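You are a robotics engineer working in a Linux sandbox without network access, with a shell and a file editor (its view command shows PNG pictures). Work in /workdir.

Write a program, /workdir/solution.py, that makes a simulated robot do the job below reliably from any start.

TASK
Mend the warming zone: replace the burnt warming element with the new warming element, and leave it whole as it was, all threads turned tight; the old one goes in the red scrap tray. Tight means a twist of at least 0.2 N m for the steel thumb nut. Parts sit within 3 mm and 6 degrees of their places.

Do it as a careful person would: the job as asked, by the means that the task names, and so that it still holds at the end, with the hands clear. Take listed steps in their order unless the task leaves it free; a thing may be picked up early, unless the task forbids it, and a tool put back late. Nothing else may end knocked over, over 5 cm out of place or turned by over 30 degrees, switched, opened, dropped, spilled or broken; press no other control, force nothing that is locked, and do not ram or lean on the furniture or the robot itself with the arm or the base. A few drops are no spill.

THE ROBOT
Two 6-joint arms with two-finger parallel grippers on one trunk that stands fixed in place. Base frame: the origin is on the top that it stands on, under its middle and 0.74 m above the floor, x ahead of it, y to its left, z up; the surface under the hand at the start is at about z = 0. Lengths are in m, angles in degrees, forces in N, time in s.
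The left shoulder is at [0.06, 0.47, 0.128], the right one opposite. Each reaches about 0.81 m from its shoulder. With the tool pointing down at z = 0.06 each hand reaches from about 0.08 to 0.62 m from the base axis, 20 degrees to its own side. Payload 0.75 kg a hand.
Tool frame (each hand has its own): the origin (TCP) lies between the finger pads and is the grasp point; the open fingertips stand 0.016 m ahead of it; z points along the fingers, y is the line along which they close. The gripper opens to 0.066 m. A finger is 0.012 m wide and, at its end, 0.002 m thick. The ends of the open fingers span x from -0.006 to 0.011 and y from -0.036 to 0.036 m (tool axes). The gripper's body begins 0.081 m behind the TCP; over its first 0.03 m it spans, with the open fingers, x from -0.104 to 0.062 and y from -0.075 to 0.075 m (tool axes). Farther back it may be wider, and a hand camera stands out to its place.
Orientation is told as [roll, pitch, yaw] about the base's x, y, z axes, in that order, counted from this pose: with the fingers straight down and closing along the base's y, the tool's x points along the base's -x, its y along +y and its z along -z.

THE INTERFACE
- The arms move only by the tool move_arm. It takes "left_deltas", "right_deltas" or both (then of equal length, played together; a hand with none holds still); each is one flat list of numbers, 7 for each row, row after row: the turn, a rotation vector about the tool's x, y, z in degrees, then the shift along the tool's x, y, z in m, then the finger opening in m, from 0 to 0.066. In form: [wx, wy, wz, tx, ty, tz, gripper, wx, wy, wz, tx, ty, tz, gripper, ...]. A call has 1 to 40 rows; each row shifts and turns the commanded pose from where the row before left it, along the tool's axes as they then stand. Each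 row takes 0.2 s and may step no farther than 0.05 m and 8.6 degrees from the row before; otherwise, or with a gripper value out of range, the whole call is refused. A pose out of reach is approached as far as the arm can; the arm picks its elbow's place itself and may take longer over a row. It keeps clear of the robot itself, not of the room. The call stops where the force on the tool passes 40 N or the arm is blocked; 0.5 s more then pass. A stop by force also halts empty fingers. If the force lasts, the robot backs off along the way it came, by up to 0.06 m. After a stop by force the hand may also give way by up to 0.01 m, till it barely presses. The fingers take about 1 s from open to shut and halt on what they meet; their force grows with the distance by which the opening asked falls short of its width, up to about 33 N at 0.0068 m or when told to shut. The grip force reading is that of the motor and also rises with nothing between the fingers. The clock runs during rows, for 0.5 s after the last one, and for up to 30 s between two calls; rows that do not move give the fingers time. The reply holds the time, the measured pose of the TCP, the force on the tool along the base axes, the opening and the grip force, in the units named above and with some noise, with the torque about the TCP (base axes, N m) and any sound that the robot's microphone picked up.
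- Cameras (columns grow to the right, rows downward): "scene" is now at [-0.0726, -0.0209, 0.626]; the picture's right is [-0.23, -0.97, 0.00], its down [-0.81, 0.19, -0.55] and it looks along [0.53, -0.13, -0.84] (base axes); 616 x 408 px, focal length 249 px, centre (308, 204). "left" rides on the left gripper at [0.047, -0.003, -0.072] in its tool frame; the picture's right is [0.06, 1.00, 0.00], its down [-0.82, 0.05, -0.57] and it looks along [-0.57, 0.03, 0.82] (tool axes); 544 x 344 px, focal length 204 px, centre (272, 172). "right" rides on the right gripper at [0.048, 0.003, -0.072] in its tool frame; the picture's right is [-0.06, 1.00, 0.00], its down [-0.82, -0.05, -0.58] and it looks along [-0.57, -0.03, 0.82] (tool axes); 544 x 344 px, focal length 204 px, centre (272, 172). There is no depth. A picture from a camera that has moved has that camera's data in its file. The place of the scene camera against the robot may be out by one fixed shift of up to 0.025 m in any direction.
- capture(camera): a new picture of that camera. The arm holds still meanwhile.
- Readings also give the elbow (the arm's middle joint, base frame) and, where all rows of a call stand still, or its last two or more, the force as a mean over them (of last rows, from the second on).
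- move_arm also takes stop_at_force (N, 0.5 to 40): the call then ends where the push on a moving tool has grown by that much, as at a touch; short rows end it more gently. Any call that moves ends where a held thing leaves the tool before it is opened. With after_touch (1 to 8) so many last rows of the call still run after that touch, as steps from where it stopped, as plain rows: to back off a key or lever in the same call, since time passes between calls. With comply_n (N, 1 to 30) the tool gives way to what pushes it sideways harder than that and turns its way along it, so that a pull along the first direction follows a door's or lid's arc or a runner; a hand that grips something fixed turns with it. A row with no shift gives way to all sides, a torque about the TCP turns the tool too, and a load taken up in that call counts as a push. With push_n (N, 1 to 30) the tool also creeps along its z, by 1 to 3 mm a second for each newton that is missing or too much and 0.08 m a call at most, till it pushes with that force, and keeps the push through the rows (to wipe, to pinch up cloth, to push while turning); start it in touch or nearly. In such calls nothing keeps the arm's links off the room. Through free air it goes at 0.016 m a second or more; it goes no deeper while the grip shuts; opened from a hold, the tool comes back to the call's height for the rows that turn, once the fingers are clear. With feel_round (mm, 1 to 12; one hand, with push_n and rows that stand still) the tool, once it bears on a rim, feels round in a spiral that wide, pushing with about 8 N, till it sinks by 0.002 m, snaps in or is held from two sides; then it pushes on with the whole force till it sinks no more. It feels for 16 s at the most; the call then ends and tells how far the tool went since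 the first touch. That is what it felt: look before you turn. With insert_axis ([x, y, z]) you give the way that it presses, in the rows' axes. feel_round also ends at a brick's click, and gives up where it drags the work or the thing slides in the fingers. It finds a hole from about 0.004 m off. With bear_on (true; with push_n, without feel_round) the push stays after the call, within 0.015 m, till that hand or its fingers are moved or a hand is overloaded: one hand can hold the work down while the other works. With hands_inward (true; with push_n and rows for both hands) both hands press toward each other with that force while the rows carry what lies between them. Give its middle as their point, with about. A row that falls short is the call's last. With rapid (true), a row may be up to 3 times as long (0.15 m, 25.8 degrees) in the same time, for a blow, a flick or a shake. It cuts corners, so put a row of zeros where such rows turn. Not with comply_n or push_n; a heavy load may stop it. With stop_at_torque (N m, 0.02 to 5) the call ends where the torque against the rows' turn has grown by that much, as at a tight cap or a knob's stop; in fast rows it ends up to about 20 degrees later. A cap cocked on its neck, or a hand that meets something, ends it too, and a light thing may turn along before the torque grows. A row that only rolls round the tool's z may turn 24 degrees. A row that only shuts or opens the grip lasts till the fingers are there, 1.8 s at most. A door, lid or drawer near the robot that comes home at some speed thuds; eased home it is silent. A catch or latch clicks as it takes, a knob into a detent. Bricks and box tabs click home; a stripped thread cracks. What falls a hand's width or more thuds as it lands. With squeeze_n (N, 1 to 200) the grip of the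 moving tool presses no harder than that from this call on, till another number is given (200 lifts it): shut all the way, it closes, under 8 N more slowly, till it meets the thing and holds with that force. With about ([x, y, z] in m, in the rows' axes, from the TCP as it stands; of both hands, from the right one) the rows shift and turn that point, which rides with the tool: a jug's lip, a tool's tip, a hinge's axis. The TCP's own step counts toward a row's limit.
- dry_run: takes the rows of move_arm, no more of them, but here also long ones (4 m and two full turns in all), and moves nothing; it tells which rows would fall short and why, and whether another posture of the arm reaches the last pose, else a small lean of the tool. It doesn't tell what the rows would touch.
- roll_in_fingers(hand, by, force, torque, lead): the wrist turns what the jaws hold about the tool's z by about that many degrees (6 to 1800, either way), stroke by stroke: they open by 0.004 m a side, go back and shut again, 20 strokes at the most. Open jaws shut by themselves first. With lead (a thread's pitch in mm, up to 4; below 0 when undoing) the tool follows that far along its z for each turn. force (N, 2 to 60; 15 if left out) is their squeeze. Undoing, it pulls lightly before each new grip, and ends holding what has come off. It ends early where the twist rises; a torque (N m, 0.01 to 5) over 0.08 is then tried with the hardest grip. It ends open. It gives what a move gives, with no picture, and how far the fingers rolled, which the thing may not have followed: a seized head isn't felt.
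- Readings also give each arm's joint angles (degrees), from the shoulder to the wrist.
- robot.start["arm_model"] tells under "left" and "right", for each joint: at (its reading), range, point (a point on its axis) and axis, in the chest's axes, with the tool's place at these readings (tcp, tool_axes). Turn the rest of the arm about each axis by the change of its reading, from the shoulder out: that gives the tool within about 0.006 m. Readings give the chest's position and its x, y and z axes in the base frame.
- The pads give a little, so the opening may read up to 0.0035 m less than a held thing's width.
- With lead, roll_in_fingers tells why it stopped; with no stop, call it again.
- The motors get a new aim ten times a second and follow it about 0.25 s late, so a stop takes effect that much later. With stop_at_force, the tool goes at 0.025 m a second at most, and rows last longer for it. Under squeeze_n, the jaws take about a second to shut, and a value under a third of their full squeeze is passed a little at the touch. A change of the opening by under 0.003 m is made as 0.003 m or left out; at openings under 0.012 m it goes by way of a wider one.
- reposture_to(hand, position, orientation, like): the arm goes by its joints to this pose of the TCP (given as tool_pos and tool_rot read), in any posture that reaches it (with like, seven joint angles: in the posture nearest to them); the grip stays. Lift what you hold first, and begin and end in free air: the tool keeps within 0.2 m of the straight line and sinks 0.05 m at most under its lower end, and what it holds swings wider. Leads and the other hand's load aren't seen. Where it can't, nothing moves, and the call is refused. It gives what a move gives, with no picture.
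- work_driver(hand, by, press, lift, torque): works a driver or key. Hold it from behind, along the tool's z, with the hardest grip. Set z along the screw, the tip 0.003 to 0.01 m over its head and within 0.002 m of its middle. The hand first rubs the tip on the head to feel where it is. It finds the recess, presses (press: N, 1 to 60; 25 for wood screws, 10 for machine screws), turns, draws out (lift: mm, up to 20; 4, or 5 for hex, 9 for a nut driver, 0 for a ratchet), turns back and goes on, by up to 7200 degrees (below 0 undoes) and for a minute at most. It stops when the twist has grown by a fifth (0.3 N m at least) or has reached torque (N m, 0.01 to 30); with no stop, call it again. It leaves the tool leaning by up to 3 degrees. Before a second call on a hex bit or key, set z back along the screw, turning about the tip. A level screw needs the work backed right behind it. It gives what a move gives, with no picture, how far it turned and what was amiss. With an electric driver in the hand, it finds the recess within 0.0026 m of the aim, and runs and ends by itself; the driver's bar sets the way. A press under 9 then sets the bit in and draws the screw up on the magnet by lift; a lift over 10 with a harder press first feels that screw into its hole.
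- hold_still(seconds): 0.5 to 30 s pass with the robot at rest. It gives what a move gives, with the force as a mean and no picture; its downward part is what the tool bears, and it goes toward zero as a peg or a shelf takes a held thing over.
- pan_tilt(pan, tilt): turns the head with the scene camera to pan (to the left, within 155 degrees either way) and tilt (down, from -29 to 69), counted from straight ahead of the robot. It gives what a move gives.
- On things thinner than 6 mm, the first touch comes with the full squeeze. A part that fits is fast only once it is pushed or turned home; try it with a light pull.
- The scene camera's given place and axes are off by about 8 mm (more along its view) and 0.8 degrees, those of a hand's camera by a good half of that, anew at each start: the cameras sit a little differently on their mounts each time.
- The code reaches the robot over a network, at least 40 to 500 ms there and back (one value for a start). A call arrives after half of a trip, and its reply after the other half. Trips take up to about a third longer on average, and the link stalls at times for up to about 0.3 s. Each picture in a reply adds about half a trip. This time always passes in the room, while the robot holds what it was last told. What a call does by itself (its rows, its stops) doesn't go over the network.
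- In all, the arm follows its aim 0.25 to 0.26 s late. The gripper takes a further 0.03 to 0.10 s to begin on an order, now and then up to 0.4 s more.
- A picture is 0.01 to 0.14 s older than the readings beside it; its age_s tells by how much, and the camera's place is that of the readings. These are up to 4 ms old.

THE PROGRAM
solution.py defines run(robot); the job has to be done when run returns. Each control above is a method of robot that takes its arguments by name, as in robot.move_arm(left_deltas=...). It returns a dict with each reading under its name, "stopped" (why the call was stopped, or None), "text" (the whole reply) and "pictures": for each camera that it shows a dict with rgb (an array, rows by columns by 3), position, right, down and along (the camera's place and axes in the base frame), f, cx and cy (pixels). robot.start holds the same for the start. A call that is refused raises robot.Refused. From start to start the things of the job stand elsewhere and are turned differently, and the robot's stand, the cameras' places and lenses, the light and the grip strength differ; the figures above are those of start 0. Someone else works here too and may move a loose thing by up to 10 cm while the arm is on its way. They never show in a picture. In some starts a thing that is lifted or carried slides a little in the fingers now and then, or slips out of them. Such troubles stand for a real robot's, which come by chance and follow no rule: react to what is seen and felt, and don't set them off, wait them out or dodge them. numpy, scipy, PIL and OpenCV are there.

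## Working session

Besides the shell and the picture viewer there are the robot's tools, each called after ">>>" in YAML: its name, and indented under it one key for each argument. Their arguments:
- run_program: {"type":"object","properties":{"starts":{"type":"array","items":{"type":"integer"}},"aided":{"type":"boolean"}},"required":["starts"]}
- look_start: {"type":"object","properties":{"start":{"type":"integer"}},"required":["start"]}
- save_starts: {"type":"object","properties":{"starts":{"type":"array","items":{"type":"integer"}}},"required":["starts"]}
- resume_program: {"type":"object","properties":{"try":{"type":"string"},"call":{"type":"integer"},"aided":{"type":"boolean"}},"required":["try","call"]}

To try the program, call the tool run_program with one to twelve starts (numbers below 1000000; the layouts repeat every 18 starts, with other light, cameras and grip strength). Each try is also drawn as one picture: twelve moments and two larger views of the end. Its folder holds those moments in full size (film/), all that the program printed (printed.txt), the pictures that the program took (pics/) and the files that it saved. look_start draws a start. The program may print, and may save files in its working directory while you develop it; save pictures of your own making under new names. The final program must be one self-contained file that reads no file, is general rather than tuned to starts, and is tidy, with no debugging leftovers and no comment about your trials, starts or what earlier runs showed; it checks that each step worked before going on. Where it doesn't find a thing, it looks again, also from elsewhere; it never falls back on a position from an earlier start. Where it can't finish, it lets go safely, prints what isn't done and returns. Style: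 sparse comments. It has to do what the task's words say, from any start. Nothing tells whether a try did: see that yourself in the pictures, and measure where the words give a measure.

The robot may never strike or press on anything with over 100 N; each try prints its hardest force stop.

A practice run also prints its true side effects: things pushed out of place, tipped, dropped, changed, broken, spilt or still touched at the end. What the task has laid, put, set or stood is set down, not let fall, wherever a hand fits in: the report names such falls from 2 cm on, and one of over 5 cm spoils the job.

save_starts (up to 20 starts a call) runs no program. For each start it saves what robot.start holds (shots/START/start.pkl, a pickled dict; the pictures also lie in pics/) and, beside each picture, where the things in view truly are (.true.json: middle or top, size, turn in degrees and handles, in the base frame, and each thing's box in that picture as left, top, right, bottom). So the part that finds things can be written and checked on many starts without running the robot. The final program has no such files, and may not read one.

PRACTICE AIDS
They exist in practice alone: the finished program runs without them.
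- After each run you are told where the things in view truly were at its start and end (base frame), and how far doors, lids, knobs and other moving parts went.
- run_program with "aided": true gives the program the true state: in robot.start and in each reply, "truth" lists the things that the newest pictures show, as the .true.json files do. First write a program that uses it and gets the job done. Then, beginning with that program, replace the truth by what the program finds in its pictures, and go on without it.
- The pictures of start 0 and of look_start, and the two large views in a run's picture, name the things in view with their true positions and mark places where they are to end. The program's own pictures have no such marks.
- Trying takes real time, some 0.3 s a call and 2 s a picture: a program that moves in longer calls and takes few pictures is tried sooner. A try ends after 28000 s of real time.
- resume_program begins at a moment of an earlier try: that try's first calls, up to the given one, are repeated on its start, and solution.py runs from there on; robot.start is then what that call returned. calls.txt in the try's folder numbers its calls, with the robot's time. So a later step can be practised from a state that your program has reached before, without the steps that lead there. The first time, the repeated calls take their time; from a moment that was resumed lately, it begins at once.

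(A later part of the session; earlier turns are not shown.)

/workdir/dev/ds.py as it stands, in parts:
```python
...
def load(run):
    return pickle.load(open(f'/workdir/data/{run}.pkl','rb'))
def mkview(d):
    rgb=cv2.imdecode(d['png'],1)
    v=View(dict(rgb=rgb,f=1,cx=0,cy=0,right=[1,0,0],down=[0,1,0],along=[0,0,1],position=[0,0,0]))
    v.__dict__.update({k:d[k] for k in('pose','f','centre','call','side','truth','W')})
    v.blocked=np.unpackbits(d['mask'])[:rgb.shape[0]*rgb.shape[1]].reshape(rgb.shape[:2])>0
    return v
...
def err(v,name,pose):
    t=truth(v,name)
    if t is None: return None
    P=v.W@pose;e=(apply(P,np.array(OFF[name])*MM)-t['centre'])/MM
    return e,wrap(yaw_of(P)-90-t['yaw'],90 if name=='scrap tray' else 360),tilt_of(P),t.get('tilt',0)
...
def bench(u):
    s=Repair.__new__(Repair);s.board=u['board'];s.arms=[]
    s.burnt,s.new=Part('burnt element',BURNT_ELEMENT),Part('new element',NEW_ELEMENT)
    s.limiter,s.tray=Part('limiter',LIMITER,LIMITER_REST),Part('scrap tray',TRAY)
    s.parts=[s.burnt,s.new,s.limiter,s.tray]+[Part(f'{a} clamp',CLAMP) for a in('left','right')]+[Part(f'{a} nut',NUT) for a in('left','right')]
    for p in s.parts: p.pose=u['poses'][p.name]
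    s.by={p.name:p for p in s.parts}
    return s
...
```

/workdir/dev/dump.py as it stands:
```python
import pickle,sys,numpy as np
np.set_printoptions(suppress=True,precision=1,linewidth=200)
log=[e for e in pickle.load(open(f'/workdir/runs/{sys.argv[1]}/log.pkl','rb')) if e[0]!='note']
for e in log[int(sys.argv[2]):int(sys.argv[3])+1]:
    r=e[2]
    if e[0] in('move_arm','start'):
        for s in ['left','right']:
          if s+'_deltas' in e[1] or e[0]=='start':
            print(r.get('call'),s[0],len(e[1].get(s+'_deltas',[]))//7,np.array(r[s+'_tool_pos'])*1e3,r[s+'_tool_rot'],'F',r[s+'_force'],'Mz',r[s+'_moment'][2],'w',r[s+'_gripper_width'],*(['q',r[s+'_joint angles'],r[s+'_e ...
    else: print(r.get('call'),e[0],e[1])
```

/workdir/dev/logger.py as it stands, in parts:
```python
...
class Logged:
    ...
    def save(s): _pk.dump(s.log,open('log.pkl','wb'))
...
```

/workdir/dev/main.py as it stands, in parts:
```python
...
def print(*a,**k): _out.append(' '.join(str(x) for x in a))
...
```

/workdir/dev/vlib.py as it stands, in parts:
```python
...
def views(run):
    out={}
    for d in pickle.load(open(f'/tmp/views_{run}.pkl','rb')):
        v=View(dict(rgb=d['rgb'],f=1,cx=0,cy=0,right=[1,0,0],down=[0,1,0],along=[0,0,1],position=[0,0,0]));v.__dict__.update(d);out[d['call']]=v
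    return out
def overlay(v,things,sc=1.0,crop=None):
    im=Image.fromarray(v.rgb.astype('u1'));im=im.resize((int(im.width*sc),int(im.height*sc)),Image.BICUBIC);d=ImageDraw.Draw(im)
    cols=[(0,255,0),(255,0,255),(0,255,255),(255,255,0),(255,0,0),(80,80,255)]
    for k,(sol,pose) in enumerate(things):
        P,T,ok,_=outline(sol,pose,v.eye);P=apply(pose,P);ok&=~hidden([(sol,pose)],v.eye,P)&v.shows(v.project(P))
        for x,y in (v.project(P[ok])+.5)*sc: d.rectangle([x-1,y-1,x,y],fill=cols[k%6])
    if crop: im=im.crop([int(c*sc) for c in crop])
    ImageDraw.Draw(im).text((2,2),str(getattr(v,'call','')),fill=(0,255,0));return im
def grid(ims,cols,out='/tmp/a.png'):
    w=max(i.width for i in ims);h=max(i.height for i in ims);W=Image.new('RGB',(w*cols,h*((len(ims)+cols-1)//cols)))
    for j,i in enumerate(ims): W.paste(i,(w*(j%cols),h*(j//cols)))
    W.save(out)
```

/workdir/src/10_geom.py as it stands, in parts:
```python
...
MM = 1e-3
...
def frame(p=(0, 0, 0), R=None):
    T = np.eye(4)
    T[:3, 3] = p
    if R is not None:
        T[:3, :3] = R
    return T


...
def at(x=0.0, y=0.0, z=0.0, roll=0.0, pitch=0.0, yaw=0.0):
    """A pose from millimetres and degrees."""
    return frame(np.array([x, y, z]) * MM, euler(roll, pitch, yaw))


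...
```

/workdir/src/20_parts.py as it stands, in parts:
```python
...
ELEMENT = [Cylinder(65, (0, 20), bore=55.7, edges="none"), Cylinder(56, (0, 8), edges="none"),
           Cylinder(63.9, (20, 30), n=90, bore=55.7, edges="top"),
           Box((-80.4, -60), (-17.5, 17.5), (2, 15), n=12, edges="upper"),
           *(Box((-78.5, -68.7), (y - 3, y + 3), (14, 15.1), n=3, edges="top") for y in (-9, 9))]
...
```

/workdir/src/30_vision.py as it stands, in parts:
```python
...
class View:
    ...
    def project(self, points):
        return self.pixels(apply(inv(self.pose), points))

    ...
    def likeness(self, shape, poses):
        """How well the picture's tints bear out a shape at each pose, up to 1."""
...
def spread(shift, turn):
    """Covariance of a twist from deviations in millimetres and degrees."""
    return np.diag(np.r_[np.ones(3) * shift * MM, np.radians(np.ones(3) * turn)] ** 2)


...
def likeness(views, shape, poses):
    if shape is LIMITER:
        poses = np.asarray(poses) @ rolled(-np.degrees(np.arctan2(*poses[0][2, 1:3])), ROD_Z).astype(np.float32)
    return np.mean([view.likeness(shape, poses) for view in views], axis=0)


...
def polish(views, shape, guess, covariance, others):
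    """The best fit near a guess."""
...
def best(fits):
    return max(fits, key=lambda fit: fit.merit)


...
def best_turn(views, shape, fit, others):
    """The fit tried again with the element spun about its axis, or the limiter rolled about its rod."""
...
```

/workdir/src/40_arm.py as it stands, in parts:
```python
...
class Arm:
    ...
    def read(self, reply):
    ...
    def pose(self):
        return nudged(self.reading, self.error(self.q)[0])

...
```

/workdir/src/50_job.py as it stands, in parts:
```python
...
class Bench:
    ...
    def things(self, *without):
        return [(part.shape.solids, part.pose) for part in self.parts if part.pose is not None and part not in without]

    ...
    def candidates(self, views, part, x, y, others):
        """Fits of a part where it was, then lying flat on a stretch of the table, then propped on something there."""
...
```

```bash
cd /workdir; echo 19; sed -n '/scrap_burnt/,$p' runs/019_start19/trace.txt | cut -c1-130 | head -26; echo 20;  sed -n '/scrap_burnt/,/fit_new/p' runs/019_start20/trace.txt | cut -c1-130 | tail -22
```

```text
19
245 STEP scrap_burnt [] t 
   247 seek 1 new element 0.82+0.67 w0.63 err [-0.6 -1.2  3.9] yaw 0 tilt 1/0
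   248 seek 1 scrap tray 0.62+0.60 w0.63 err [ 3.3  0.2 -0.3] yaw 0 tilt 1/0
   252 seek 2 burnt element 0.70+0.61 w0.59 err [-0.1  0.2  0.4] yaw 0 tilt 1/0
   252 offset burnt element [282.3  14.3   0.9  21.2]
   252 grasp right lean 0/1 0.0086 room 0.012
   256 track burnt element 0.67+0.60 w0.59 err [-0.3 -0.1  0.7] yaw 0 tilt 1/0
   260 track burnt element 0.72+0.54 w0.62 err [-0.3 -0.4  0.5] yaw 0 tilt 1/0
   264 track burnt element 0.82+0.46 w0.72 err [-0.2 -0.4  0.2] yaw 0 tilt 1/0
   271 hold [-0. -0. -0.  0.  0.  0.] err [-0.5 -0.5 -0.5] yaw 0 tilt 2/0
   271 route n 19 z 0.042 to [ 0.32 -0.21  0.  ] 24
   273 hold [-0.3  0.1  0.5  0.6  0.2  0.3] err [-0.3  0.  -0.2] yaw 0 tilt 2/1
   273 DROP burnt element 1 of 19 roll 0
Trouble: the burnt element has left the fingers.
   281 seek 1 new element 0.83+0.67 w0.75 err [-0.8 -1.4  4.3] yaw 0 tilt 1/0
   282 seek 1 scrap tray 0.64+0.60 w0.65 err [ 3.2  0.2 -0.4] yaw 0 tilt 1/0
   286 seek 2 burnt element 0.74+0.46 w0.55 err [12.7  7.3 -1.8] yaw -115 tilt 4/4
   286 offset burnt element [278.5  17.8   4.3  97.5]
   286 grasp right lean 15/13 0.0086 room 0.022
Trouble: the burnt element isn't where it was.
   294 seek 1 new element 0.81+0.67 w0.65 err [-0.8 -1.5  4.3] yaw 0 tilt 1/0
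   295 seek 1 scrap tray 0.65+0.60 w0.66 err [ 3.2  0.2 -0.4] yaw 0 tilt 1/0
   299 seek 2 burnt element 0.73+0.46 w0.48 err [12.9  7.2 -1.6] yaw -116 tilt 4/4
   299 offset burnt element [278.4  18.    4.4  97.9]
   299 grasp right lean 15/13 0.0086 room 0.023
Trouble: the burnt element isn't where it was.
20
239 STEP scrap_burnt [] t 
   241 seek 1 new element 0.89+0.83 w0.88 err [-0.   0.5  0.1] yaw -1 tilt 2/0
   242 seek 1 scrap tray 0.62+0.56 w0.63 err [ 1.  -2.7 -1.7] yaw 0 tilt 1/0
   246 seek 2 burnt element 0.80+0.66 w0.79 err [-0.4  0.2  0.7] yaw 0 tilt 1/0
   246 offset burnt element [281.4  14.6   0.6  15.2]
   246 grasp right lean 0/1 0.0086 room 0.012
   250 track burnt element 0.82+0.64 w0.81 err [-0.5  0.2  1.1] yaw 0 tilt 1/0
   254 track burnt element 0.80+0.51 w0.76 err [-0.3 -0.3  0.5] yaw 0 tilt 0/0
   258 track burnt element 0.78+0.44 w0.74 err [-0.6 -0.3  0.2] yaw -0 tilt 1/0
   260 hold [-0.  0.  0.  0.  0.  0.] err [-0.6 -0.3 -0.1] yaw -0 tilt 1/0
   260 route n 18 z 0.046 to [ 0.28 -0.31  0.  ] 30
   262 hold [ 0.1  0.  -0.3 -0.2 -0.5 -0.3] err [-0.4  0.3 -0. ] yaw 0 tilt 1/1
   263 DROP burnt element 16 of 18 roll 0
Trouble: the burnt element has left the fingers.
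   271 seek 1 new element 0.90+0.83 w0.87 err [-0.2  0.4  0.4] yaw -1 tilt 2/0
   272 seek 1 scrap tray 0.62+0.34 w0.63 err [ 2.2 -2.8 -2. ] yaw 0 tilt 1/0
   276 seek 2 burnt element 0.56+0.70 w0.49 err [  0.4  -4.  -16.3] yaw -2 tilt 2/12
   276 offset burnt element [33.4 -0.3  2.  36.5]
276 STEP fit_new [] t 
```

```bash
cd /workdir; for r in 17 18; do echo $r; sed -n '/STEP plug_limiter/,$p' runs/019_start$r/trace.txt | grep -v "hold \[\|offset" | cut -c1-130 | head -42; done
```

```text
17
381 STEP plug_limiter [] t 
   385 seek 2 limiter 0.78+0.91 w0.62 err [-0.3 -0.1 -1.4] yaw 0 tilt 8/8
   385 grasp left lean 0/8 0.0367 room 0.012
   388 track limiter 0.82+0.68 w0.77 err [ 0.5 -0.8 -0.3] yaw -0 tilt 6/8
   392 track limiter 0.83+0.53 w0.82 err [ 0.8 -1.   1.7] yaw -0 tilt 5/8
   396 track limiter 0.91+0.43 w0.85 err [-0.1 -0.4  1.7] yaw 0 tilt 7/8
   402 route n 10 z 0.074 to [0.42 0.06 0.03] 0
   405 DROP limiter 3 of 10 roll 0
Trouble: the limiter has left the fingers.
   416 seek 2 limiter 0.84+0.82 w0.64 err [ 0.4 -0.7  0.2] yaw 7 tilt 40/39
   416 grasp left lean 0/40 0.0207 room 0.007
   420 track limiter 0.90+-0.10 w0.88 err [1.1 0.2 1.2] yaw 7 tilt 39/39
   422 track limiter 0.86+-0.25 w0.86 err [ 0.9 -0.3  0.6] yaw 7 tilt 39/39
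   428 track limiter 0.83+-0.27 w0.84 err [ 0.5 -0.   0.5] yaw 7 tilt 39/39
   433 route n 3 z 0.027 to [0.4  0.28 0.01] -60
   433 route n 3 z 0.027 to [0.4  0.28 0.01] -60
   446 feel -22.0 -> -8.0 [-1.7  1.1 14.8]
   454 seek 2 limiter 0.80+0.91 w0.66 err [ 0.3  0.7 -1.2] yaw 1 tilt 8/8
   454 grasp left lean 0/8 0.0367 room 0.012
   458 track limiter 0.81+0.66 w0.71 err [ 0.7 -0.1 -0. ] yaw 0 tilt 7/8
   462 track limiter 0.81+0.49 w0.79 err [ 0.8 -0.   1.6] yaw 0 tilt 6/8
   468 track limiter 0.93+0.43 w0.89 err [ 0.4 -0.1  1.6] yaw 1 tilt 7/8
   471 route n 11 z 0.074 to [0.42 0.06 0.03] 0
   474 DROP limiter 9 of 11 roll 0
Trouble: the limiter has left the fingers.
   484 seek 2 limiter NO 1.10 err [-117.8   -1.7    7.6] yaw -75 tilt 1/90
   486 seek 1 limiter 0.65+0.72 w0.51 err [108.4  31.8 -73.3] yaw 130 tilt 9/90
   490 seek 2 limiter 0.48+0.79 w0.25 err [  24.2 -129.8  -70.2] yaw 25 tilt 8/90
   494 seek 2 limiter 0.56+0.73 w0.48 err [  32.6 -154.1  -71.5] yaw 26 tilt 113/90
   494 grasp left lean 80/33 0.0207 room 0.007
   498 track limiter 0.54+0.64 w0.31 err [  30.7 -157.9  -75.4] yaw 25 tilt 113/90
Trouble: the limiter isn't where it was.
   509 seek 2 limiter 0.55+0.64 w0.44 err [  20.6 -118.4  -36.9] yaw 28 tilt 27/90
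   509 grasp left lean 0/27 0.0367 room 0.024
Trouble: the limiter isn't where it was.
   517 seek 2 limiter NO 0.93 err [  20.6 -118.4  -36.9] yaw 28 tilt 27/90
   519 seek 1 limiter 0.63+0.70 w0.50 err [110.6  32.5 -75.1] yaw 129 tilt 9/90
   523 seek 2 limiter 0.48+0.82 w0.24 err [  24.7 -130.6  -74.7] yaw 24 tilt 7/90
   527 seek 2 limiter NO 1.05 err [  24.7 -130.6  -74.7] yaw 24 tilt 7/90
   531 seek 2 limiter NO 1.23 err [  24.7 -130.6  -74.7] yaw 24 tilt 7/90
   535 seek 2 limiter NO 1.12 err [  24.7 -130.6  -74.7] yaw 24 tilt 7/90
   539 seek 2 limiter NO 1.10 err [  24.7 -130.6  -74.7] yaw 24 tilt 7/90
18
397 STEP plug_limiter [] t 
   401 seek 2 limiter 0.84+0.89 w0.83 err [ 0.5  0.4 -1.1] yaw -0 tilt 8/8
   401 grasp left lean 0/8 0.0367 room 0.012
   405 track limiter 0.91+0.60 w0.86 err [0.1 0.9 1.8] yaw -0 tilt 7/8
   407 track limiter 0.89+0.56 w0.89 err [-0.   0.3  1.4] yaw -0 tilt 7/8
   413 track limiter 0.82+0.48 w0.80 err [-0.   0.7  1.4] yaw -0 tilt 7/8
   417 route n 31 z 0.074 to [0.37 0.01 0.03] 0
   420 DROP limiter 16 of 31 roll 0
Trouble: the limiter has left the fingers.
   430 seek 2 limiter 0.56+0.59 w0.39 err [  66.3 -146.5  -48.1] yaw 90 tilt 22/90
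   434 seek 2 limiter NO 0.99 err [  66.3 -146.5  -48.1] yaw 90 tilt 22/90
   436 seek 1 limiter 0.83+0.59 w0.82 err [ 72.   14.7 -84. ] yaw -170 tilt 8/90
   440 seek 2 limiter NO 0.95 err [ 72.   14.7 -84. ] yaw -170 tilt 8/90
   444 seek 2 limiter NO 0.81 err [ 72.   14.7 -84. ] yaw -170 tilt 8/90
   448 seek 2 limiter NO 0.99 err [ 72.   14.7 -84. ] yaw -170 tilt 8/90
   452 seek 2 limiter NO 1.02 err [ 72.   14.7 -84. ] yaw -170 tilt 8/90
   456 seek 2 limiter 0.73+0.40 w0.50 err [ 73.3   4.1 -73.5] yaw -179 tilt 1/90
   456 grasp left lean 0/1 0.0367 room 0.005
Trouble: the limiter isn't where it was.
   467 seek 2 limiter NO 1.09 err [ 75.3   4.1 -73.5] yaw -180 tilt 1/90
   469 seek 1 limiter 0.85+0.55 w0.63 err [ 71.1  14.4 -85.1] yaw -171 tilt 8/90
   473 seek 2 limiter NO 0.89 err [ 71.1  14.4 -85.1] yaw -171 tilt 8/90
   477 seek 2 limiter NO 1.05 err [ 71.1  14.4 -85.1] yaw -171 tilt 8/90
   481 seek 2 limiter NO 0.86 err [ 71.1  14.4 -85.1] yaw -171 tilt 8/90
   485 seek 2 limiter NO 1.04 err [ 71.1  14.4 -85.1] yaw -171 tilt 8/90
   489 seek 2 limiter NO 1.22 err [ 71.1  14.4 -85.1] yaw -171 tilt 8/90
   493 seek 2 limiter 0.66+0.43 w0.46 err [-11.8 -67.6 -59.8] yaw -159 tilt 17/90
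   497 seek 2 limiter NO 0.95 err [-11.8 -67.6 -59.8] yaw -159 tilt 17/90
Trouble: the limiter isn't to be found.
   501 seek 2 limiter NO 0.75 err [-11.8 -67.6 -59.8] yaw -159 tilt 17/90
   503 seek 1 limiter 0.86+0.56 w0.84 err [ 71.5  14.5 -85.1] yaw -171 tilt 8/90
   507 seek 2 limiter NO 0.99 err [ 71.5  14.5 -85.1] yaw -171 tilt 8/90
   511 seek 2 limiter NO 0.91 err [ 71.5  14.5 -85.1] yaw -171 tilt 8/90
   515 seek 2 limiter NO 0.95 err [ 71.5  14.5 -85.1] yaw -171 tilt 8/90
   519 seek 2 limiter NO 1.14 err [ 71.5  14.5 -85.1] yaw -171 tilt 8/90
   523 seek 2 limiter NO 1.03 err [ 71.5  14.5 -85.1] yaw -171 tilt 8/90
   527 seek 2 limiter 0.67+0.45 w0.45 err [-12.2 -66.5 -60.8] yaw -158 tilt 16/90
   531 seek 2 limiter NO 0.85 err [-12.2 -66.5 -60.8] yaw -158 tilt 16/90
Trouble: the limiter isn't to be found.
   535 seek 2 limiter NO 1.04 err [-12.2 -66.5 -60.8] yaw -158 tilt 16/90
   537 seek 1 limiter 0.86+0.57 w0.76 err [ 71.4  14.5 -85. ] yaw -171 tilt 8/90
   541 seek 2 limiter NO 1.04 err [ 71.4  14.5 -85. ] yaw -171 tilt 8/90
```

```bash
cd /workdir; export OMP_NUM_THREADS=1 OPENBLAS_NUM_THREADS=1; cat dev/rerun.py; python3 - <<'E'
import pickle,numpy as np
from PIL import Image,ImageDraw
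ims=[]
for run,calls in (('019_start17',[482,484,486]),('019_start18',[428,430,436]),('019_start19',[284,286]),('019_start20',[276])):
    log=[e for e in pickle.load(open(f'/workdir/runs/{run}/log.pkl','rb')) if e[0]!='note']
    for c in calls:
        p=list(log[c][2]['pictures'].values())[0]['rgb']
        if not isinstance(p,np.ndarray) or p.ndim!=3:
            import cv2;p=cv2.imdecode(np.frombuffer(p,'u1'),1)
        im=Image.fromarray(p).resize((544,344));ImageDraw.Draw(im).text((2,2),f'{run} {c}',fill=(0,255,0));ims.append(im)
W=Image.new('RGB',(544*3,344*3))
for i,im in enumerate(ims): W.paste(im,(544*(i%3),344*(i//3)))
W.save('/tmp/a.png')
E
```

```text
# replays a run's own solution offline and collects the hand views with believed poses
import sys,pickle,io,contextlib
def rerun(run,hook=None,upto=10**9):
    src=open(f'/workdir/runs/{run}/solution.py').read()
    log=[e for e in pickle.load(open(f'/workdir/runs/{run}/log.pkl','rb')) if e[0]!='note']
    G={'__name__':'x'};exec(src,G);G['_RESUME']=(run,min(upto,len(log)-1));del log;views=[]
    old=G['Arm'].picture
    def pic(self,*a,**k):
        v=old(self,*a,**k);v.call=self.robot.n;v.side=self.side;v.mount=self.mount;v.width=self.width;v.truth=self.robot.log[-1][2].get('truth');views.extend([] if hook else [v]);return v
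    G['Arm'].picture=pic
    class F:
        start=None;Refused=KeyError
        def __getattr__(s,n):
            def g(**k): raise StopIteration
            return g
    if hook: hook(G)
    with contextlib.redirect_stdout(io.StringIO()):
        try: G['main'](G['Logged'](F()))
        except Exception as e: sys.stderr.write(repr(e)+"\n")
    return views
if __name__=='__main__':
    vs=rerun(sys.argv[1]);pickle.dump([{k:x for k,x in v.__dict__.items() if k!="tints"} for v in vs],open(f'/tmp/views_{sys.argv[1]}.pkl','wb'));print([(v.call,v.side[0]) for v in vs])
```

View /tmp/a.png

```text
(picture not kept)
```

```bash
cd /workdir; export OMP_NUM_THREADS=1 OPENBLAS_NUM_THREADS=1; (python3 dev/gather.py 019_start19:330 019_start20 019_start17:528 & python3 dev/gather.py 019_start18:457 019_start13 019_start15; wait) 2>&1 | grep -v Stop; grep -B7 -A5 "left the tool" runs/019_start15/trace.txt | cut -c1-140 | head -30; grep -B4 -A3 "Trouble.*passed its limit" runs/019_start15/trace.txt | cut -c1-140
```

```text
019_start19 44 48
019_start20 61 55
019_start18 64 59
019_start13 105 94
019_start17 80 73
019_start15 92 88
   325 offset new element [209.1 -13.2   0.3   5.3]
   325 grasp left lean 0/0 0.0086 room 0.018
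   329 track new element 0.89+0.63 w0.84 err [-0.2  0.7  0.8] yaw -0 tilt 0/0
   332 track new element 0.92+0.48 w0.86 err [-0.4  0.3  0.7] yaw -0 tilt 1/0
   336 track new element 0.90+0.46 w0.83 err [-0.7  0.1  0. ] yaw -0 tilt 1/0
   340 hold [ 0.  0. -0.  0.  0.  0.] err [-0.  -0.5 -0.1] yaw 1 tilt 1/0
   340 route n 17 z 0.054 to [0.28 0.02 0.01] 0
   341 left STOP stopped in row 5 (left hand): the held thing left the tool; the commanded pose is now the measured one
Trouble: the left hand was stopped: stopped in row 5 (left hand): the held thing left the tool; the commanded pose is now the measured one.
   349 seek 2 new element 0.90+0.89 w0.84 err [-0.8  0.5  0.8] yaw -0 tilt 0/0
   349 offset new element [211.4 -13.2   0.4   3.3]
   349 grasp left lean 0/0 0.0086 room 0.018
   352 track new element 0.89+0.62 w0.84 err [-1.   0.2  0.7] yaw -0 tilt 1/0
   354 track new element 0.91+0.48 w0.90 err [-1.1  0.3  0.5] yaw -0 tilt 1/0
--
   508 route n 12 z 0.086 to [0.11 0.1  0.02] -90
   508 route n 12 z 0.086 to [0.11 0.1  0.02] -90
   511 hold [ 0.2  0.   0.2  0.1 -1.  -0.1] err [ 0.6  1.1 -1.2] yaw 179 tilt 157/155
   513 left STOP stopped in row 26 (left hand): the force on the tool passed its limit at 40 N (the readings are from after the stop); the c
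Trouble: the left hand was stopped: stopped in row 26 (left hand): the force on the tool passed its limit at 40 N (the readings are from aft
   513 route n 25 z 0.086 to [0.12 0.12 0.02] -90
   513 route n 25 z 0.086 to [0.12 0.12 0.02] -90
   514 left STOP stopped in row 13 (left hand): the held thing left the tool; the commanded pose is now the measured one
   522 seek 2 limiter 0.77+0.68 w0.67 err [ 0.4 -0.1 -0.2] yaw -0 tilt 14/13
   526 seek 2 limiter 0.82+0.84 w0.68 err [ 1.6 -1.  -2.7] yaw 1 tilt 15/13
   526 grasp left lean 0/15 0.0367 room 0.013
   530 track limiter 0.89+0.62 w0.77 err [0.7 0.3 0.1] yaw -0 tilt 14/13
   532 track limiter 0.83+0.52 w0.82 err [0.4 0.3 0.1] yaw -0 tilt 14/13
   508 route n 12 z 0.086 to [0.11 0.1  0.02] -90
   508 route n 12 z 0.086 to [0.11 0.1  0.02] -90
   511 hold [ 0.2  0.   0.2  0.1 -1.  -0.1] err [ 0.6  1.1 -1.2] yaw 179 tilt 157/155
   513 left STOP stopped in row 26 (left hand): the force on the tool passed its limit at 40 N (the readings are from after the stop); the c
Trouble: the left hand was stopped: stopped in row 26 (left hand): the force on the tool passed its limit at 40 N (the readings are from aft
   513 route n 25 z 0.086 to [0.12 0.12 0.02] -90
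   513 route n 25 z 0.086 to [0.12 0.12 0.02] -90
   514 left STOP stopped in row 13 (left hand): the held thing left the tool; the commanded pose is now the measured one
```

```bash
cd /workdir; sed -n '/STEP unplug/,/STEP scrap/p' runs/019_start13/trace.txt | grep -v "hold \[\|offset\|track" | cut -c1-120;  grep -B32 "go into its seat" runs/019_start13/trace.txt | grep -v "route" | cut -c1-120
```

```text
166 STEP unplug_limiter [] t None
   170 seek 2 limiter 0.93+0.84 w0.86 err [ 0.6 -0.  -1.3] yaw -0 tilt 1/0
   170 grasp left lean 0/1 0.0367 room 0.010
   193 left heard: pop
   197 feel 10.5 -> 8.7 [-0.6  0.4 -3.1]
   198 route n 23 z 0.066 to [0.33 0.2  0.01] -60
   198 route n 23 z 0.066 to [0.33 0.2  0.01] -60
   201 DROP limiter 11 of 23 roll 0
Trouble: the limiter has left the fingers.
   212 seek 2 limiter 0.76+0.86 w0.46 err [ 0.  -1.6 -1.8] yaw -15 tilt 53/52
   212 grasp left lean 30/25 0.0207 room 0.026
Trouble: the fingers don't get round the limiter.
   236 seek 2 limiter 0.76+0.87 w0.51 err [ 0.6 -1.2 -2.2] yaw -15 tilt 53/52
   236 grasp left lean 30/25 0.0207 room 0.025
   254 route n 34 z 0.090 to [0.1  0.14 0.01] 90
   254 route n 34 z 0.090 to [0.1  0.14 0.01] 90
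   274 feel -22.0 -> -10.3 [-1.9  1.5 11.5]
   282 seek 2 limiter 0.88+0.90 w0.82 err [-0.9  0.6 -2. ] yaw -0 tilt 8/8
282 STEP scrap_burnt [] t 
   419 hold [-0.2 -0.1  0.6 -1.7  0.6 -0.7] err [-0.5 -0.9  0.1] yaw 0 tilt 1/1
   423 hold [-0.1 -0.2  0.6 -1.9  0.5 -0.7] err [-0.6  0.1  0.5] yaw 0 tilt 1/1
   425 feel -18.0 -> -2.6 [ 1.7 -3.9 11.8]
   426 hold [-0.2 -0.3  0.7 -2.5  1.  -0.6] err [-0.4 -0.4 -0.1] yaw -1 tilt 2/2
   426 offset new element [2.6 6.5 2.4 0.5]
   429 feel 6.0 -> 5.1 [ 0.6 -1.5 -5.5]
   434 hold [-0.2 -0.3  0.6 -2.7  0.9 -0.6] err [-0.4 -1.  -0.1] yaw -0 tilt 0/1
   441 feel -18.0 -> -10.3 [-2.3  6.7 14.2]
   442 hold [-0.1 -0.   0.3 -1.4  0.5 -1. ] err [-1.   0.4 -0.9] yaw 0 tilt 2/3
   442 offset new element [0.9 3.3 1.7 0. ]
   445 feel 6.0 -> 5.1 [-0.9  1.7 -5.3]
   450 hold [-0.2 -0.1  0.5 -1.7  1.  -0.8] err [-0.3 -0.1 -0.3] yaw -1 tilt 1/0
   454 hold [-0.2 -0.2  0.5 -1.9  0.9 -0.8] err [-0.8 -0.1 -0.3] yaw -0 tilt 1/0
   458 hold [-0.2 -0.2  0.5 -2.1  0.9 -0.9] err [-0.4  0.1 -0.4] yaw 0 tilt 1/1
   461 feel -18.0 -> -3.1 [ 1.1  0.4 13.6]
   462 hold [-0.2 -0.2  0.5 -2.5  1.1 -0.8] err [-0.7 -0.  -0.6] yaw -0 tilt 1/1
   462 offset new element [2.1 8.3 1.  0.1]
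   465 feel 6.0 -> 3.6 [-0.1 -1.8 -4.9]
   469 hold [-0.2 -0.2  0.6 -2.6  1.1 -0.8] err [-0.6 -0.1 -0.6] yaw -0 tilt 1/1
   473 hold [-0.2 -0.3  0.6 -2.6  1.1 -0.8] err [-0.4  0.2 -0.6] yaw -0 tilt 1/1
   477 hold [-0.2 -0.3  0.6 -2.6  1.1 -0.8] err [-0.4  0.3 -0.2] yaw -0 tilt 1/1
   481 feel -18.0 -> -4.2 [0.4 0.5 2.9]
   482 hold [-0.2 -0.2  0.4 -2.4  1.  -0.8] err [-0.9  0.2 -0.7] yaw -0 tilt 1/0
   482 offset new element [1.9 7.2 1.1 0.1]
   485 feel 6.0 -> 7.5 [-1.   0.4 -4.9]
   487 hold [-0.2 -0.2  0.9 -2.5  1.1 -1. ] err [-0.8 -0.2 -1.2] yaw 0 tilt 1/0
   490 hold [-0.2 -0.2  0.6 -2.4  1.  -0.9] err [-0.4  0.6  0.6] yaw 1 tilt 1/1
   493 hold [-0.2 -0.2  0.6 -2.4  1.1 -0.9] err [-0.2 -0.5  0.1] yaw 0 tilt 1/1
   498 hold [-0.2 -0.2  0.5 -2.4  1.1 -0.8] err [-0.2 -0.8 -0.7] yaw 1 tilt 0/1
   502 feel -22.0 -> -7.1 [0.5 1.8 8.6]
Trouble: the new element doesn't go into its seat.
```

```bash
cd /workdir; python3 dev/dump.py 019_start13 414 482 q | grep -v capture | awk '{$NF="";print}' | sed 's/Mz.*q/q/; s/\] \[0\.[0-9].*$/]/' | cut -c1-150; grep -B22 "^   419 hold" runs/019_start13/trace.txt | grep "grasp\|hold" | tail -5; python3 dev/dump.py 019_start15 509 514 q | cut -c1-200;  grep -B8 "^   508 route" runs/019_start15/trace.txt | grep "grasp\|seek"
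```

```text
414 l 2 [224.8 39.9 61.7] [-0.2, 4.4, 57.4] F [-3.0, 3.7, -2.2] q [67.5, 23.7, 0.0, 89.4, 3.9, 64.2, 123.3]
416 l 2 [225.4 39. 61.4] [-0.3, 4.4, 58.1] F [-2.7, 4.7, -1.8] q [67.5, 23.9, 0.0, 89.3, 3.9, 64.1, 124.0]
417 l 2 [225.4 38.3 61.8] [-0.3, 4.5, 58.3] F [-2.2, 5.1, -1.3] q [67.5, 23.9, 0.0, 89.1, 3.9, 64.1, 124.1]
418 l 2 [225.6 38.1 61.9] [-0.4, 4.5, 58.3] F [-2.2, 3.4, -1.7] q [67.5, 23.9, 0.0, 89.1, 3.9, 64.1, 124.1]
420 l 2 [225.7 38. 61.8] [-0.4, 4.5, 58.3] F [-1.5, 3.0, -1.4] q [67.5, 23.9, 0.0, 89.1, 3.9, 64.1, 124.1]
421 l 2 [226. 39.6 61.9] [-0.1, 4.2, 58.2] F [-1.7, 4.6, -1.2] q [67.5, 23.9, 0.0, 89.1, 3.7, 64.5, 124.1]
422 l 2 [225.7 38.2 61.9] [-0.2, 4.5, 58.5] F [0.2, 1.8, -0.9] q [67.5, 23.9, 0.0, 89.0, 3.9, 64.2, 124.3]
424 l 2 [224.2 40.7 59.5]
425 l 2 [224.5 40.6 59.3]
427 l 2 [223. 42.6 60.3]
428 l 2 [222.8 42.9 61.8]
429 l 2 [223. 42.7 64.4]
430 l 2 [224. 41.5 60.1] [-1.6, 3.3, 57.8] F [3.2, -7.4, -2.9] q [68.3, 23.2, 0.0, 90.6, 2.0, 62.9, 125.2]
431 l 2 [224.5 41.5 60.3] [-1.9, 3.3, 58.2] F [1.3, -5.0, -4.0] q [68.3, 23.1, 0.0, 90.8, 1.8, 62.7, 125.8]
432 l 2 [225.3 39.8 61.7] [-2.5, 3.7, 58.2] F [2.2, -5.9, -3.8] q [68.3, 22.9, 0.0, 90.8, 1.8, 62.1, 125.8]
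433 l 2 [225.2 39.8 61.8] [-2.5, 3.7, 58.2] F [1.9, -4.1, -2.6] q [68.3, 22.9, 0.0, 90.8, 1.8, 62.1, 125.8]
435 l 2 [225.6 38. 61.3] [-2.9, 4.1, 58.2] F [1.0, -2.4, 0.8] q [68.4, 22.9, 0.0, 90.9, 1.8, 61.4, 125.8]
436 l 2 [225.7 37.7 59.6] [-2.9, 4.1, 58.2] F [0.6, -0.6, 0.9] q [68.4, 23.1, 0.0, 91.0, 1.8, 61.2, 125.8]
437 l 2 [225.8 38.1 57.2] [-2.9, 4.1, 58.1] F [1.9, -0.5, 1.3] q [68.4, 23.2, 0.0, 91.3, 1.8, 60.7, 125.8]
438 l 2 [225. 38.4 54.9] [-2.7, 4.0, 58.0] F [-1.6, 2.8, 2.1] q [68.4, 23.4, 0.0, 91.4, 1.9, 60.7, 125.5]
439 l 2 [224.8 38.4 53.2] [-2.5, 4.0, 58.0] F [-2.1, 4.0, 3.3] q [68.4, 23.6, 0.0, 91.4, 2.0, 60.6, 125.5]
440 l 2 [224.8 38.3 52.6] [-2.5, 4.0, 58.0] F [-1.8, 4.4, 4.5] q [68.4, 23.7, 0.0, 91.4, 2.0, 60.5, 125.5]
441 l 2 [224.5 38.4 51.5] [-2.5, 4.0, 58.0] F [-2.3, 6.7, 14.2] q [68.4, 23.7, 0.0, 91.6, 2.0, 60.3, 125.5]
443 l 2 [224.2 38.8 52.5] [-2.6, 3.8, 58.1] F [0.1, 0.5, -5.6] q [68.5, 23.6, 0.0, 91.5, 1.8, 60.5, 125.8]
444 l 2 [224.4 38.4 54.7] [-2.5, 3.8, 58.1] F [-0.1, -0.2, -5.4] q [68.5, 23.5, 0.0, 91.2, 1.8, 61.0, 125.8]
445 l 2 [224.4 38.4 56.6] [-2.5, 3.7, 58.1] F [-0.9, 1.7, -5.3] q [68.5, 23.4, 0.0, 90.9, 1.7, 61.4, 125.8]
446 l 2 [222.7 41.1 60.6] [-0.6, 4.1, 57.6] F [-0.2, 0.5, -5.1] q [67.9, 23.4, 0.0, 90.2, 3.4, 63.6, 124.0]
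447 l 2 [224.6 40.6 61.8] [-1.0, 4.0, 57.9] F [-0.7, 0.6, -4.7] q [67.9, 23.3, 0.0, 90.1, 3.0, 63.5, 124.5]
448 l 2 [225.1 39.3 63.2] [-1.2, 4.2, 58.3] F [0.7, -0.9, -4.4] q [67.9, 23.2, 0.0, 89.9, 3.0, 63.4, 124.9]
449 l 2 [224.2 38.4 64.3] [-1.2, 4.6, 57.6] F [1.1, -4.3, -3.6] q [67.9, 23.2, 0.0, 89.8, 3.4, 63.3, 124.0]
451 l 2 [225.4 40.8 64.2] [-1.0, 3.9, 58.0] F [-3.5, 6.6, -3.2] q [67.8, 23.2, 0.0, 89.8, 2.9, 64.0, 124.6]
452 l 2 [225.7 39.5 62.6] [-1.0, 4.0, 58.4] F [-1.3, 5.7, -1.5] q [67.8, 23.4, 0.0, 89.7, 3.0, 63.6, 124.9]
453 l 2 [224.1 39.5 62.6] [-0.7, 4.2, 58.1] F [-1.7, 3.7, -1.3] q [67.8, 23.5, 0.0, 89.7, 3.4, 63.9, 124.4]
455 l 2 [224.1 39.4 62.6] [-0.7, 4.2, 57.7] F [-1.2, 2.8, -1.1] q [67.8, 23.5, 0.0, 89.6, 3.4, 63.9, 124.0]
456 l 2 [224.1 39.4 62.5] [-0.7, 4.2, 58.0] F [-0.8, 1.2, -0.2] q [67.8, 23.5, 0.0, 89.6, 3.4, 63.9, 124.4]
457 l 2 [226.1 40.8 62.3] [-0.9, 3.7, 58.5] F [1.1, 0.0, -1.0] q [67.8, 23.5, 0.0, 89.6, 2.7, 64.0, 125.2]
459 l 2 [225.4 40.5 60.7] [-0.8, 3.8, 58.2] F [0.8, -1.3, 0.3] q [67.8, 23.6, 0.0, 89.7, 2.9, 63.8, 124.8]
460 l 2 [225.2 41.1 59.3] [-0.7, 3.7, 58.1] F [0.4, -1.6, 11.3] q [67.8, 23.6, 0.0, 90.0, 3.0, 63.6, 124.6]
461 l 2 [225.3 40.8 59.2] [-0.8, 3.8, 58.1] F [1.1, 0.4, 13.6] q [67.8, 23.6, 0.0, 90.0, 3.0, 63.5, 124.6]
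463 l 2 [225. 39.8 61.9] [-0.8, 4.0, 58.2] F [-0.4, 1.1, -6.0] q [67.8, 23.6, 0.0, 89.6, 3.2, 63.9, 124.6]
464 l 2 [224.9 40.1 62.4] [-0.7, 4.0, 58.2] F [-0.5, 0.3, -5.4] q [67.8, 23.5, 0.0, 89.6, 3.2, 64.0, 124.6]
465 l 2 [224.9 40.6 62.8] [-0.6, 3.9, 58.2] F [-0.1, -1.8, -4.9] q [67.8, 23.5, 0.0, 89.5, 3.2, 64.2, 124.6]
466 l 2 [225.6 36.1 65.3] [-1.5, 4.9, 57.8] F [1.5, -4.0, -4.0] q [67.8, 23.3, 0.0, 89.5, 3.5, 63.2, 124.1]
467 l 2 [224.6 38.3 64.1] [-1.0, 4.5, 58.2] F [-1.2, 2.3, -1.1] q [67.8, 23.4, 0.0, 89.5, 3.5, 63.7, 124.5]
468 l 2 [224.7 38.1 62.7] [-0.9, 4.4, 57.8] F [-0.6, 3.2, -1.1] q [67.8, 23.5, 0.0, 89.5, 3.5, 63.7, 124.1]
470 l 2 [224.8 38. 62.6] [-0.9, 4.4, 58.2] F [-1.4, 5.1, -1.8] q [67.8, 23.6, 0.0, 89.5, 3.5, 63.7, 124.5]
471 l 2 [226.1 38.3 62.7] [-1.1, 4.1, 58.0] F [-0.6, 3.4, -1.1] q [67.8, 23.6, 0.0, 89.4, 3.1, 63.7, 124.4]
472 l 2 [225. 38. 62.7] [-0.9, 4.4, 58.1] F [-1.8, 5.3, -1.8] q [67.8, 23.6, 0.0, 89.4, 3.5, 63.7, 124.4]
474 l 2 [225. 38. 62.6] [-0.9, 4.4, 57.7] F [-1.3, 2.3, -1.5] q [67.8, 23.6, 0.0, 89.4, 3.5, 63.7, 124.0]
475 l 2 [225. 38. 62.5] [-0.9, 4.4, 58.0] F [-0.4, 0.9, -0.8] q [67.8, 23.6, 0.0, 89.4, 3.5, 63.7, 124.3]
476 l 2 [225.1 38. 62.3] [-0.8, 4.4, 58.0] F [0.8, -1.0, -0.2] q [67.8, 23.7, 0.0, 89.4, 3.5, 63.7, 124.3]
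478 l 2 [225.2 37.7 62. ] [-1.0, 4.5, 58.0] F [0.3, -1.9, 0.1] q [67.8, 23.7, 0.0, 89.4, 3.5, 63.5, 124.3]
479 l 2 [225.4 36.8 61. ] [-1.2, 4.6, 58.1] F [1.5, -2.2, 0.0] q [67.8, 23.7, 0.0, 89.6, 3.5, 63.1, 124.4]
480 l 2 [225.6 36.9 59.3] [-1.2, 4.6, 58.1] F [-0.1, -0.5, 0.8] q [67.8, 23.9, 0.0, 89.7, 3.5, 62.8, 124.4]
481 l 2 [225.4 37. 58.1] [-1.2, 4.6, 58.1] F [0.4, 0.5, 2.9] q [67.8, 23.9, 0.0, 89.9, 3.5, 62.5, 124.4]
   393 hold [-0.1 -0.2  0.9 -2.   0.3 -0.8] err [-0.5 -0.5 -0.1] yaw -0 tilt 1/1
   399 hold [-0.1 -0.2  0.7 -2.3  0.4 -0.7] err [-1.  -0.5 -0.2] yaw -0 tilt 0/1
   407 hold [ 0.   0.1  0.4 -0.9  0.1 -1.4] err [-0.8 -0.1 -1.3] yaw 0 tilt 2/3
   415 hold [-0.2 -0.1  0.6 -1.5  0.6 -0.6] err [-0.9 -0.3 -0.2] yaw 0 tilt 1/1
   419 hold [-0.2 -0.1  0.6 -1.7  0.6 -0.7] err [-0.5 -0.9  0.1] yaw 0 tilt 1/1
509 l 3 [288.7 -20.9  79.3] [3.5, -2.5, 68.3] F [-0.4, 0.7, -3.6] Mz 0.03 w 0.0208 q [64.8, 45.9, 0.0, 47.1, 0.7, 91.2, 133.2] [0.169, 0.2382, 0.294]  
510 l 2 [288.8 -21.6  81.8] [3.3, -2.2, 68.7] F [0.3, -0.8, -2.7] Mz 0.02 w 0.0208 q [64.8, 45.6, 0.0, 47.1, 0.7, 91.2, 133.5] [0.1691, 0.238, 0.2951]  
511 capture {'camera': 'left'}
512 capture {'camera': 'scene'}
513 l 27 [164.1  93.9  63.8] [-14.1, 40.3, 3.4] F [0.1, 1.2, -1.5] Mz -0.1 w 0.0208 q [54.7, 18.8, 0.0, 108.3, 44.8, 69.7, 40.6] [0.1479, 0.345, 0.393] stopped in row 26 (left hand): the force on the 
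514 l 19 [245.3  12.4  74.1] [9.1, 12.5, 49.4] F [2.3, -3.5, 1.3] Mz -0.03 w 0.0 q [62.0, 33.5, 0.0, 71.8, 15.2, 79.2, 106.9] [0.1611, 0.28, 0.346] stopped in row 13 (left hand): the held thing left t
   493 seek 2 limiter 0.86+0.48 w0.67 err [ 0.   0.2 -0.4] yaw 180 tilt 155/155
   493 grasp left lean 150/5 0.0207 room 0.004
```

```bash
cd /workdir; export OMP_NUM_THREADS=1 OPENBLAS_NUM_THREADS=1; for r in runs/01[6-9]*; do echo -n "$(grep -c 'feel -18' $r/trace.txt) "; done; echo
cat > /tmp/t.py <<'E'
exec(open('/workdir/dev/ds.py').read())
ims=[]
for run,c in (('019_start19',286),('019_start20',276)):
    V,U=load(run);u=[u for u in U if u['fn']=='seek' and u['calls'][-1]==c][0]
    s=bench(u);part=s.by[u['part']];views=[mkview(V[c]) for c in u['calls']];v=views[-1];others=s.things(s.tray,s.burnt,s.new,part)
    def show(f): e=err(v,part.name,f.pose);print('%.2f (%.2f+%.2f w%.2f)'%(f.merit,f.share,f.likeness,f.weakest),e[0].round(1),np.round(e[1:],1))
    F=list(s.candidates(views,part,*u['args'],others));[show(f) for f in F]
    f=best_turn(views,part.shape,best(F),others);show(f)
    e=err(v,part.name,f.pose);P=f.pose@at(yaw=-e[1]);e=err(v,part.name,P);P=frame(-e[0]*MM)@P
    g=best(polish(views,part.shape,P@at(roll=a,pitch=b),spread(2,[5,5,2]),others) for a in(-8,0,8) for b in(-8,0,8));show(g)
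    ims+=[overlay(w,[(ELEMENT,f.pose),(ELEMENT,g.pose)],3,tuple(np.r_[w.project(P[:3,3])-85,w.project(P[:3,3])+85])) for w in views]
    print(likeness(views,part.shape,f.pose@np.array([at(yaw=a) for a in range(0,360,10)])).round(2))
grid(ims,2)
E
python3 /tmp/t.py
```

```text
1 1 1 2 0 1 2 1 1 0 18 1 0 2 1 1 1 1 7 2 1 2 0 2 
0.58 (0.27+0.34 w0.20) [-2.2  5.8 28.3] [-1.9  2.   4. ]
1.30 (0.73+0.47 w0.55) [13.1  7.5 -2.3] [-115.5    3.7    4. ]
1.31 (0.74+0.45 w0.56) [12.7  7.3 -1.8] [-114.9    4.3    4. ]
1.32 (0.75+0.46 w0.51) [13.1  7.  -1.7] [-118.5    4.3    4. ]
1.28 (0.66+0.60 w0.43) [0.2 0.4 0. ] [-0.8  4.9  4. ]
[0.46 0.43 0.4  0.37 0.32 0.29 0.25 0.26 0.26 0.25 0.21 0.16 0.44 0.43
 0.31 0.23 0.26 0.25 0.28 0.28 0.27 0.2  0.19 0.24 0.26 0.3  0.32 0.33
 0.31 0.28 0.3  0.32 0.36 0.37 0.42 0.42]
0.69 (0.34+0.36 w0.33) [ 4.2  1.6 37.9] [ 2.7  3.4 12. ]
1.21 (0.56+0.70 w0.49) [  0.4  -4.  -16.3] [-2.5  2.  12. ]
1.20 (0.56+0.70 w0.48) [  0.6  -4.1 -15.6] [-2.7  3.9 12. ]
1.21 (0.56+0.70 w0.49) [  0.4  -4.  -16.3] [-2.5  2.  12. ]
1.65 (0.86+0.74 w0.69) [-0.  -0.2  2.3] [-0.8 12.2 12. ]
[0.7  0.5  0.3  0.3  0.35 0.34 0.33 0.44 0.39 0.35 0.37 0.33 0.35 0.33
 0.36 0.34 0.36 0.33 0.38 0.35 0.37 0.35 0.38 0.34 0.38 0.36 0.39 0.37
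 0.4  0.35 0.37 0.33 0.34 0.35 0.29 0.34]
```

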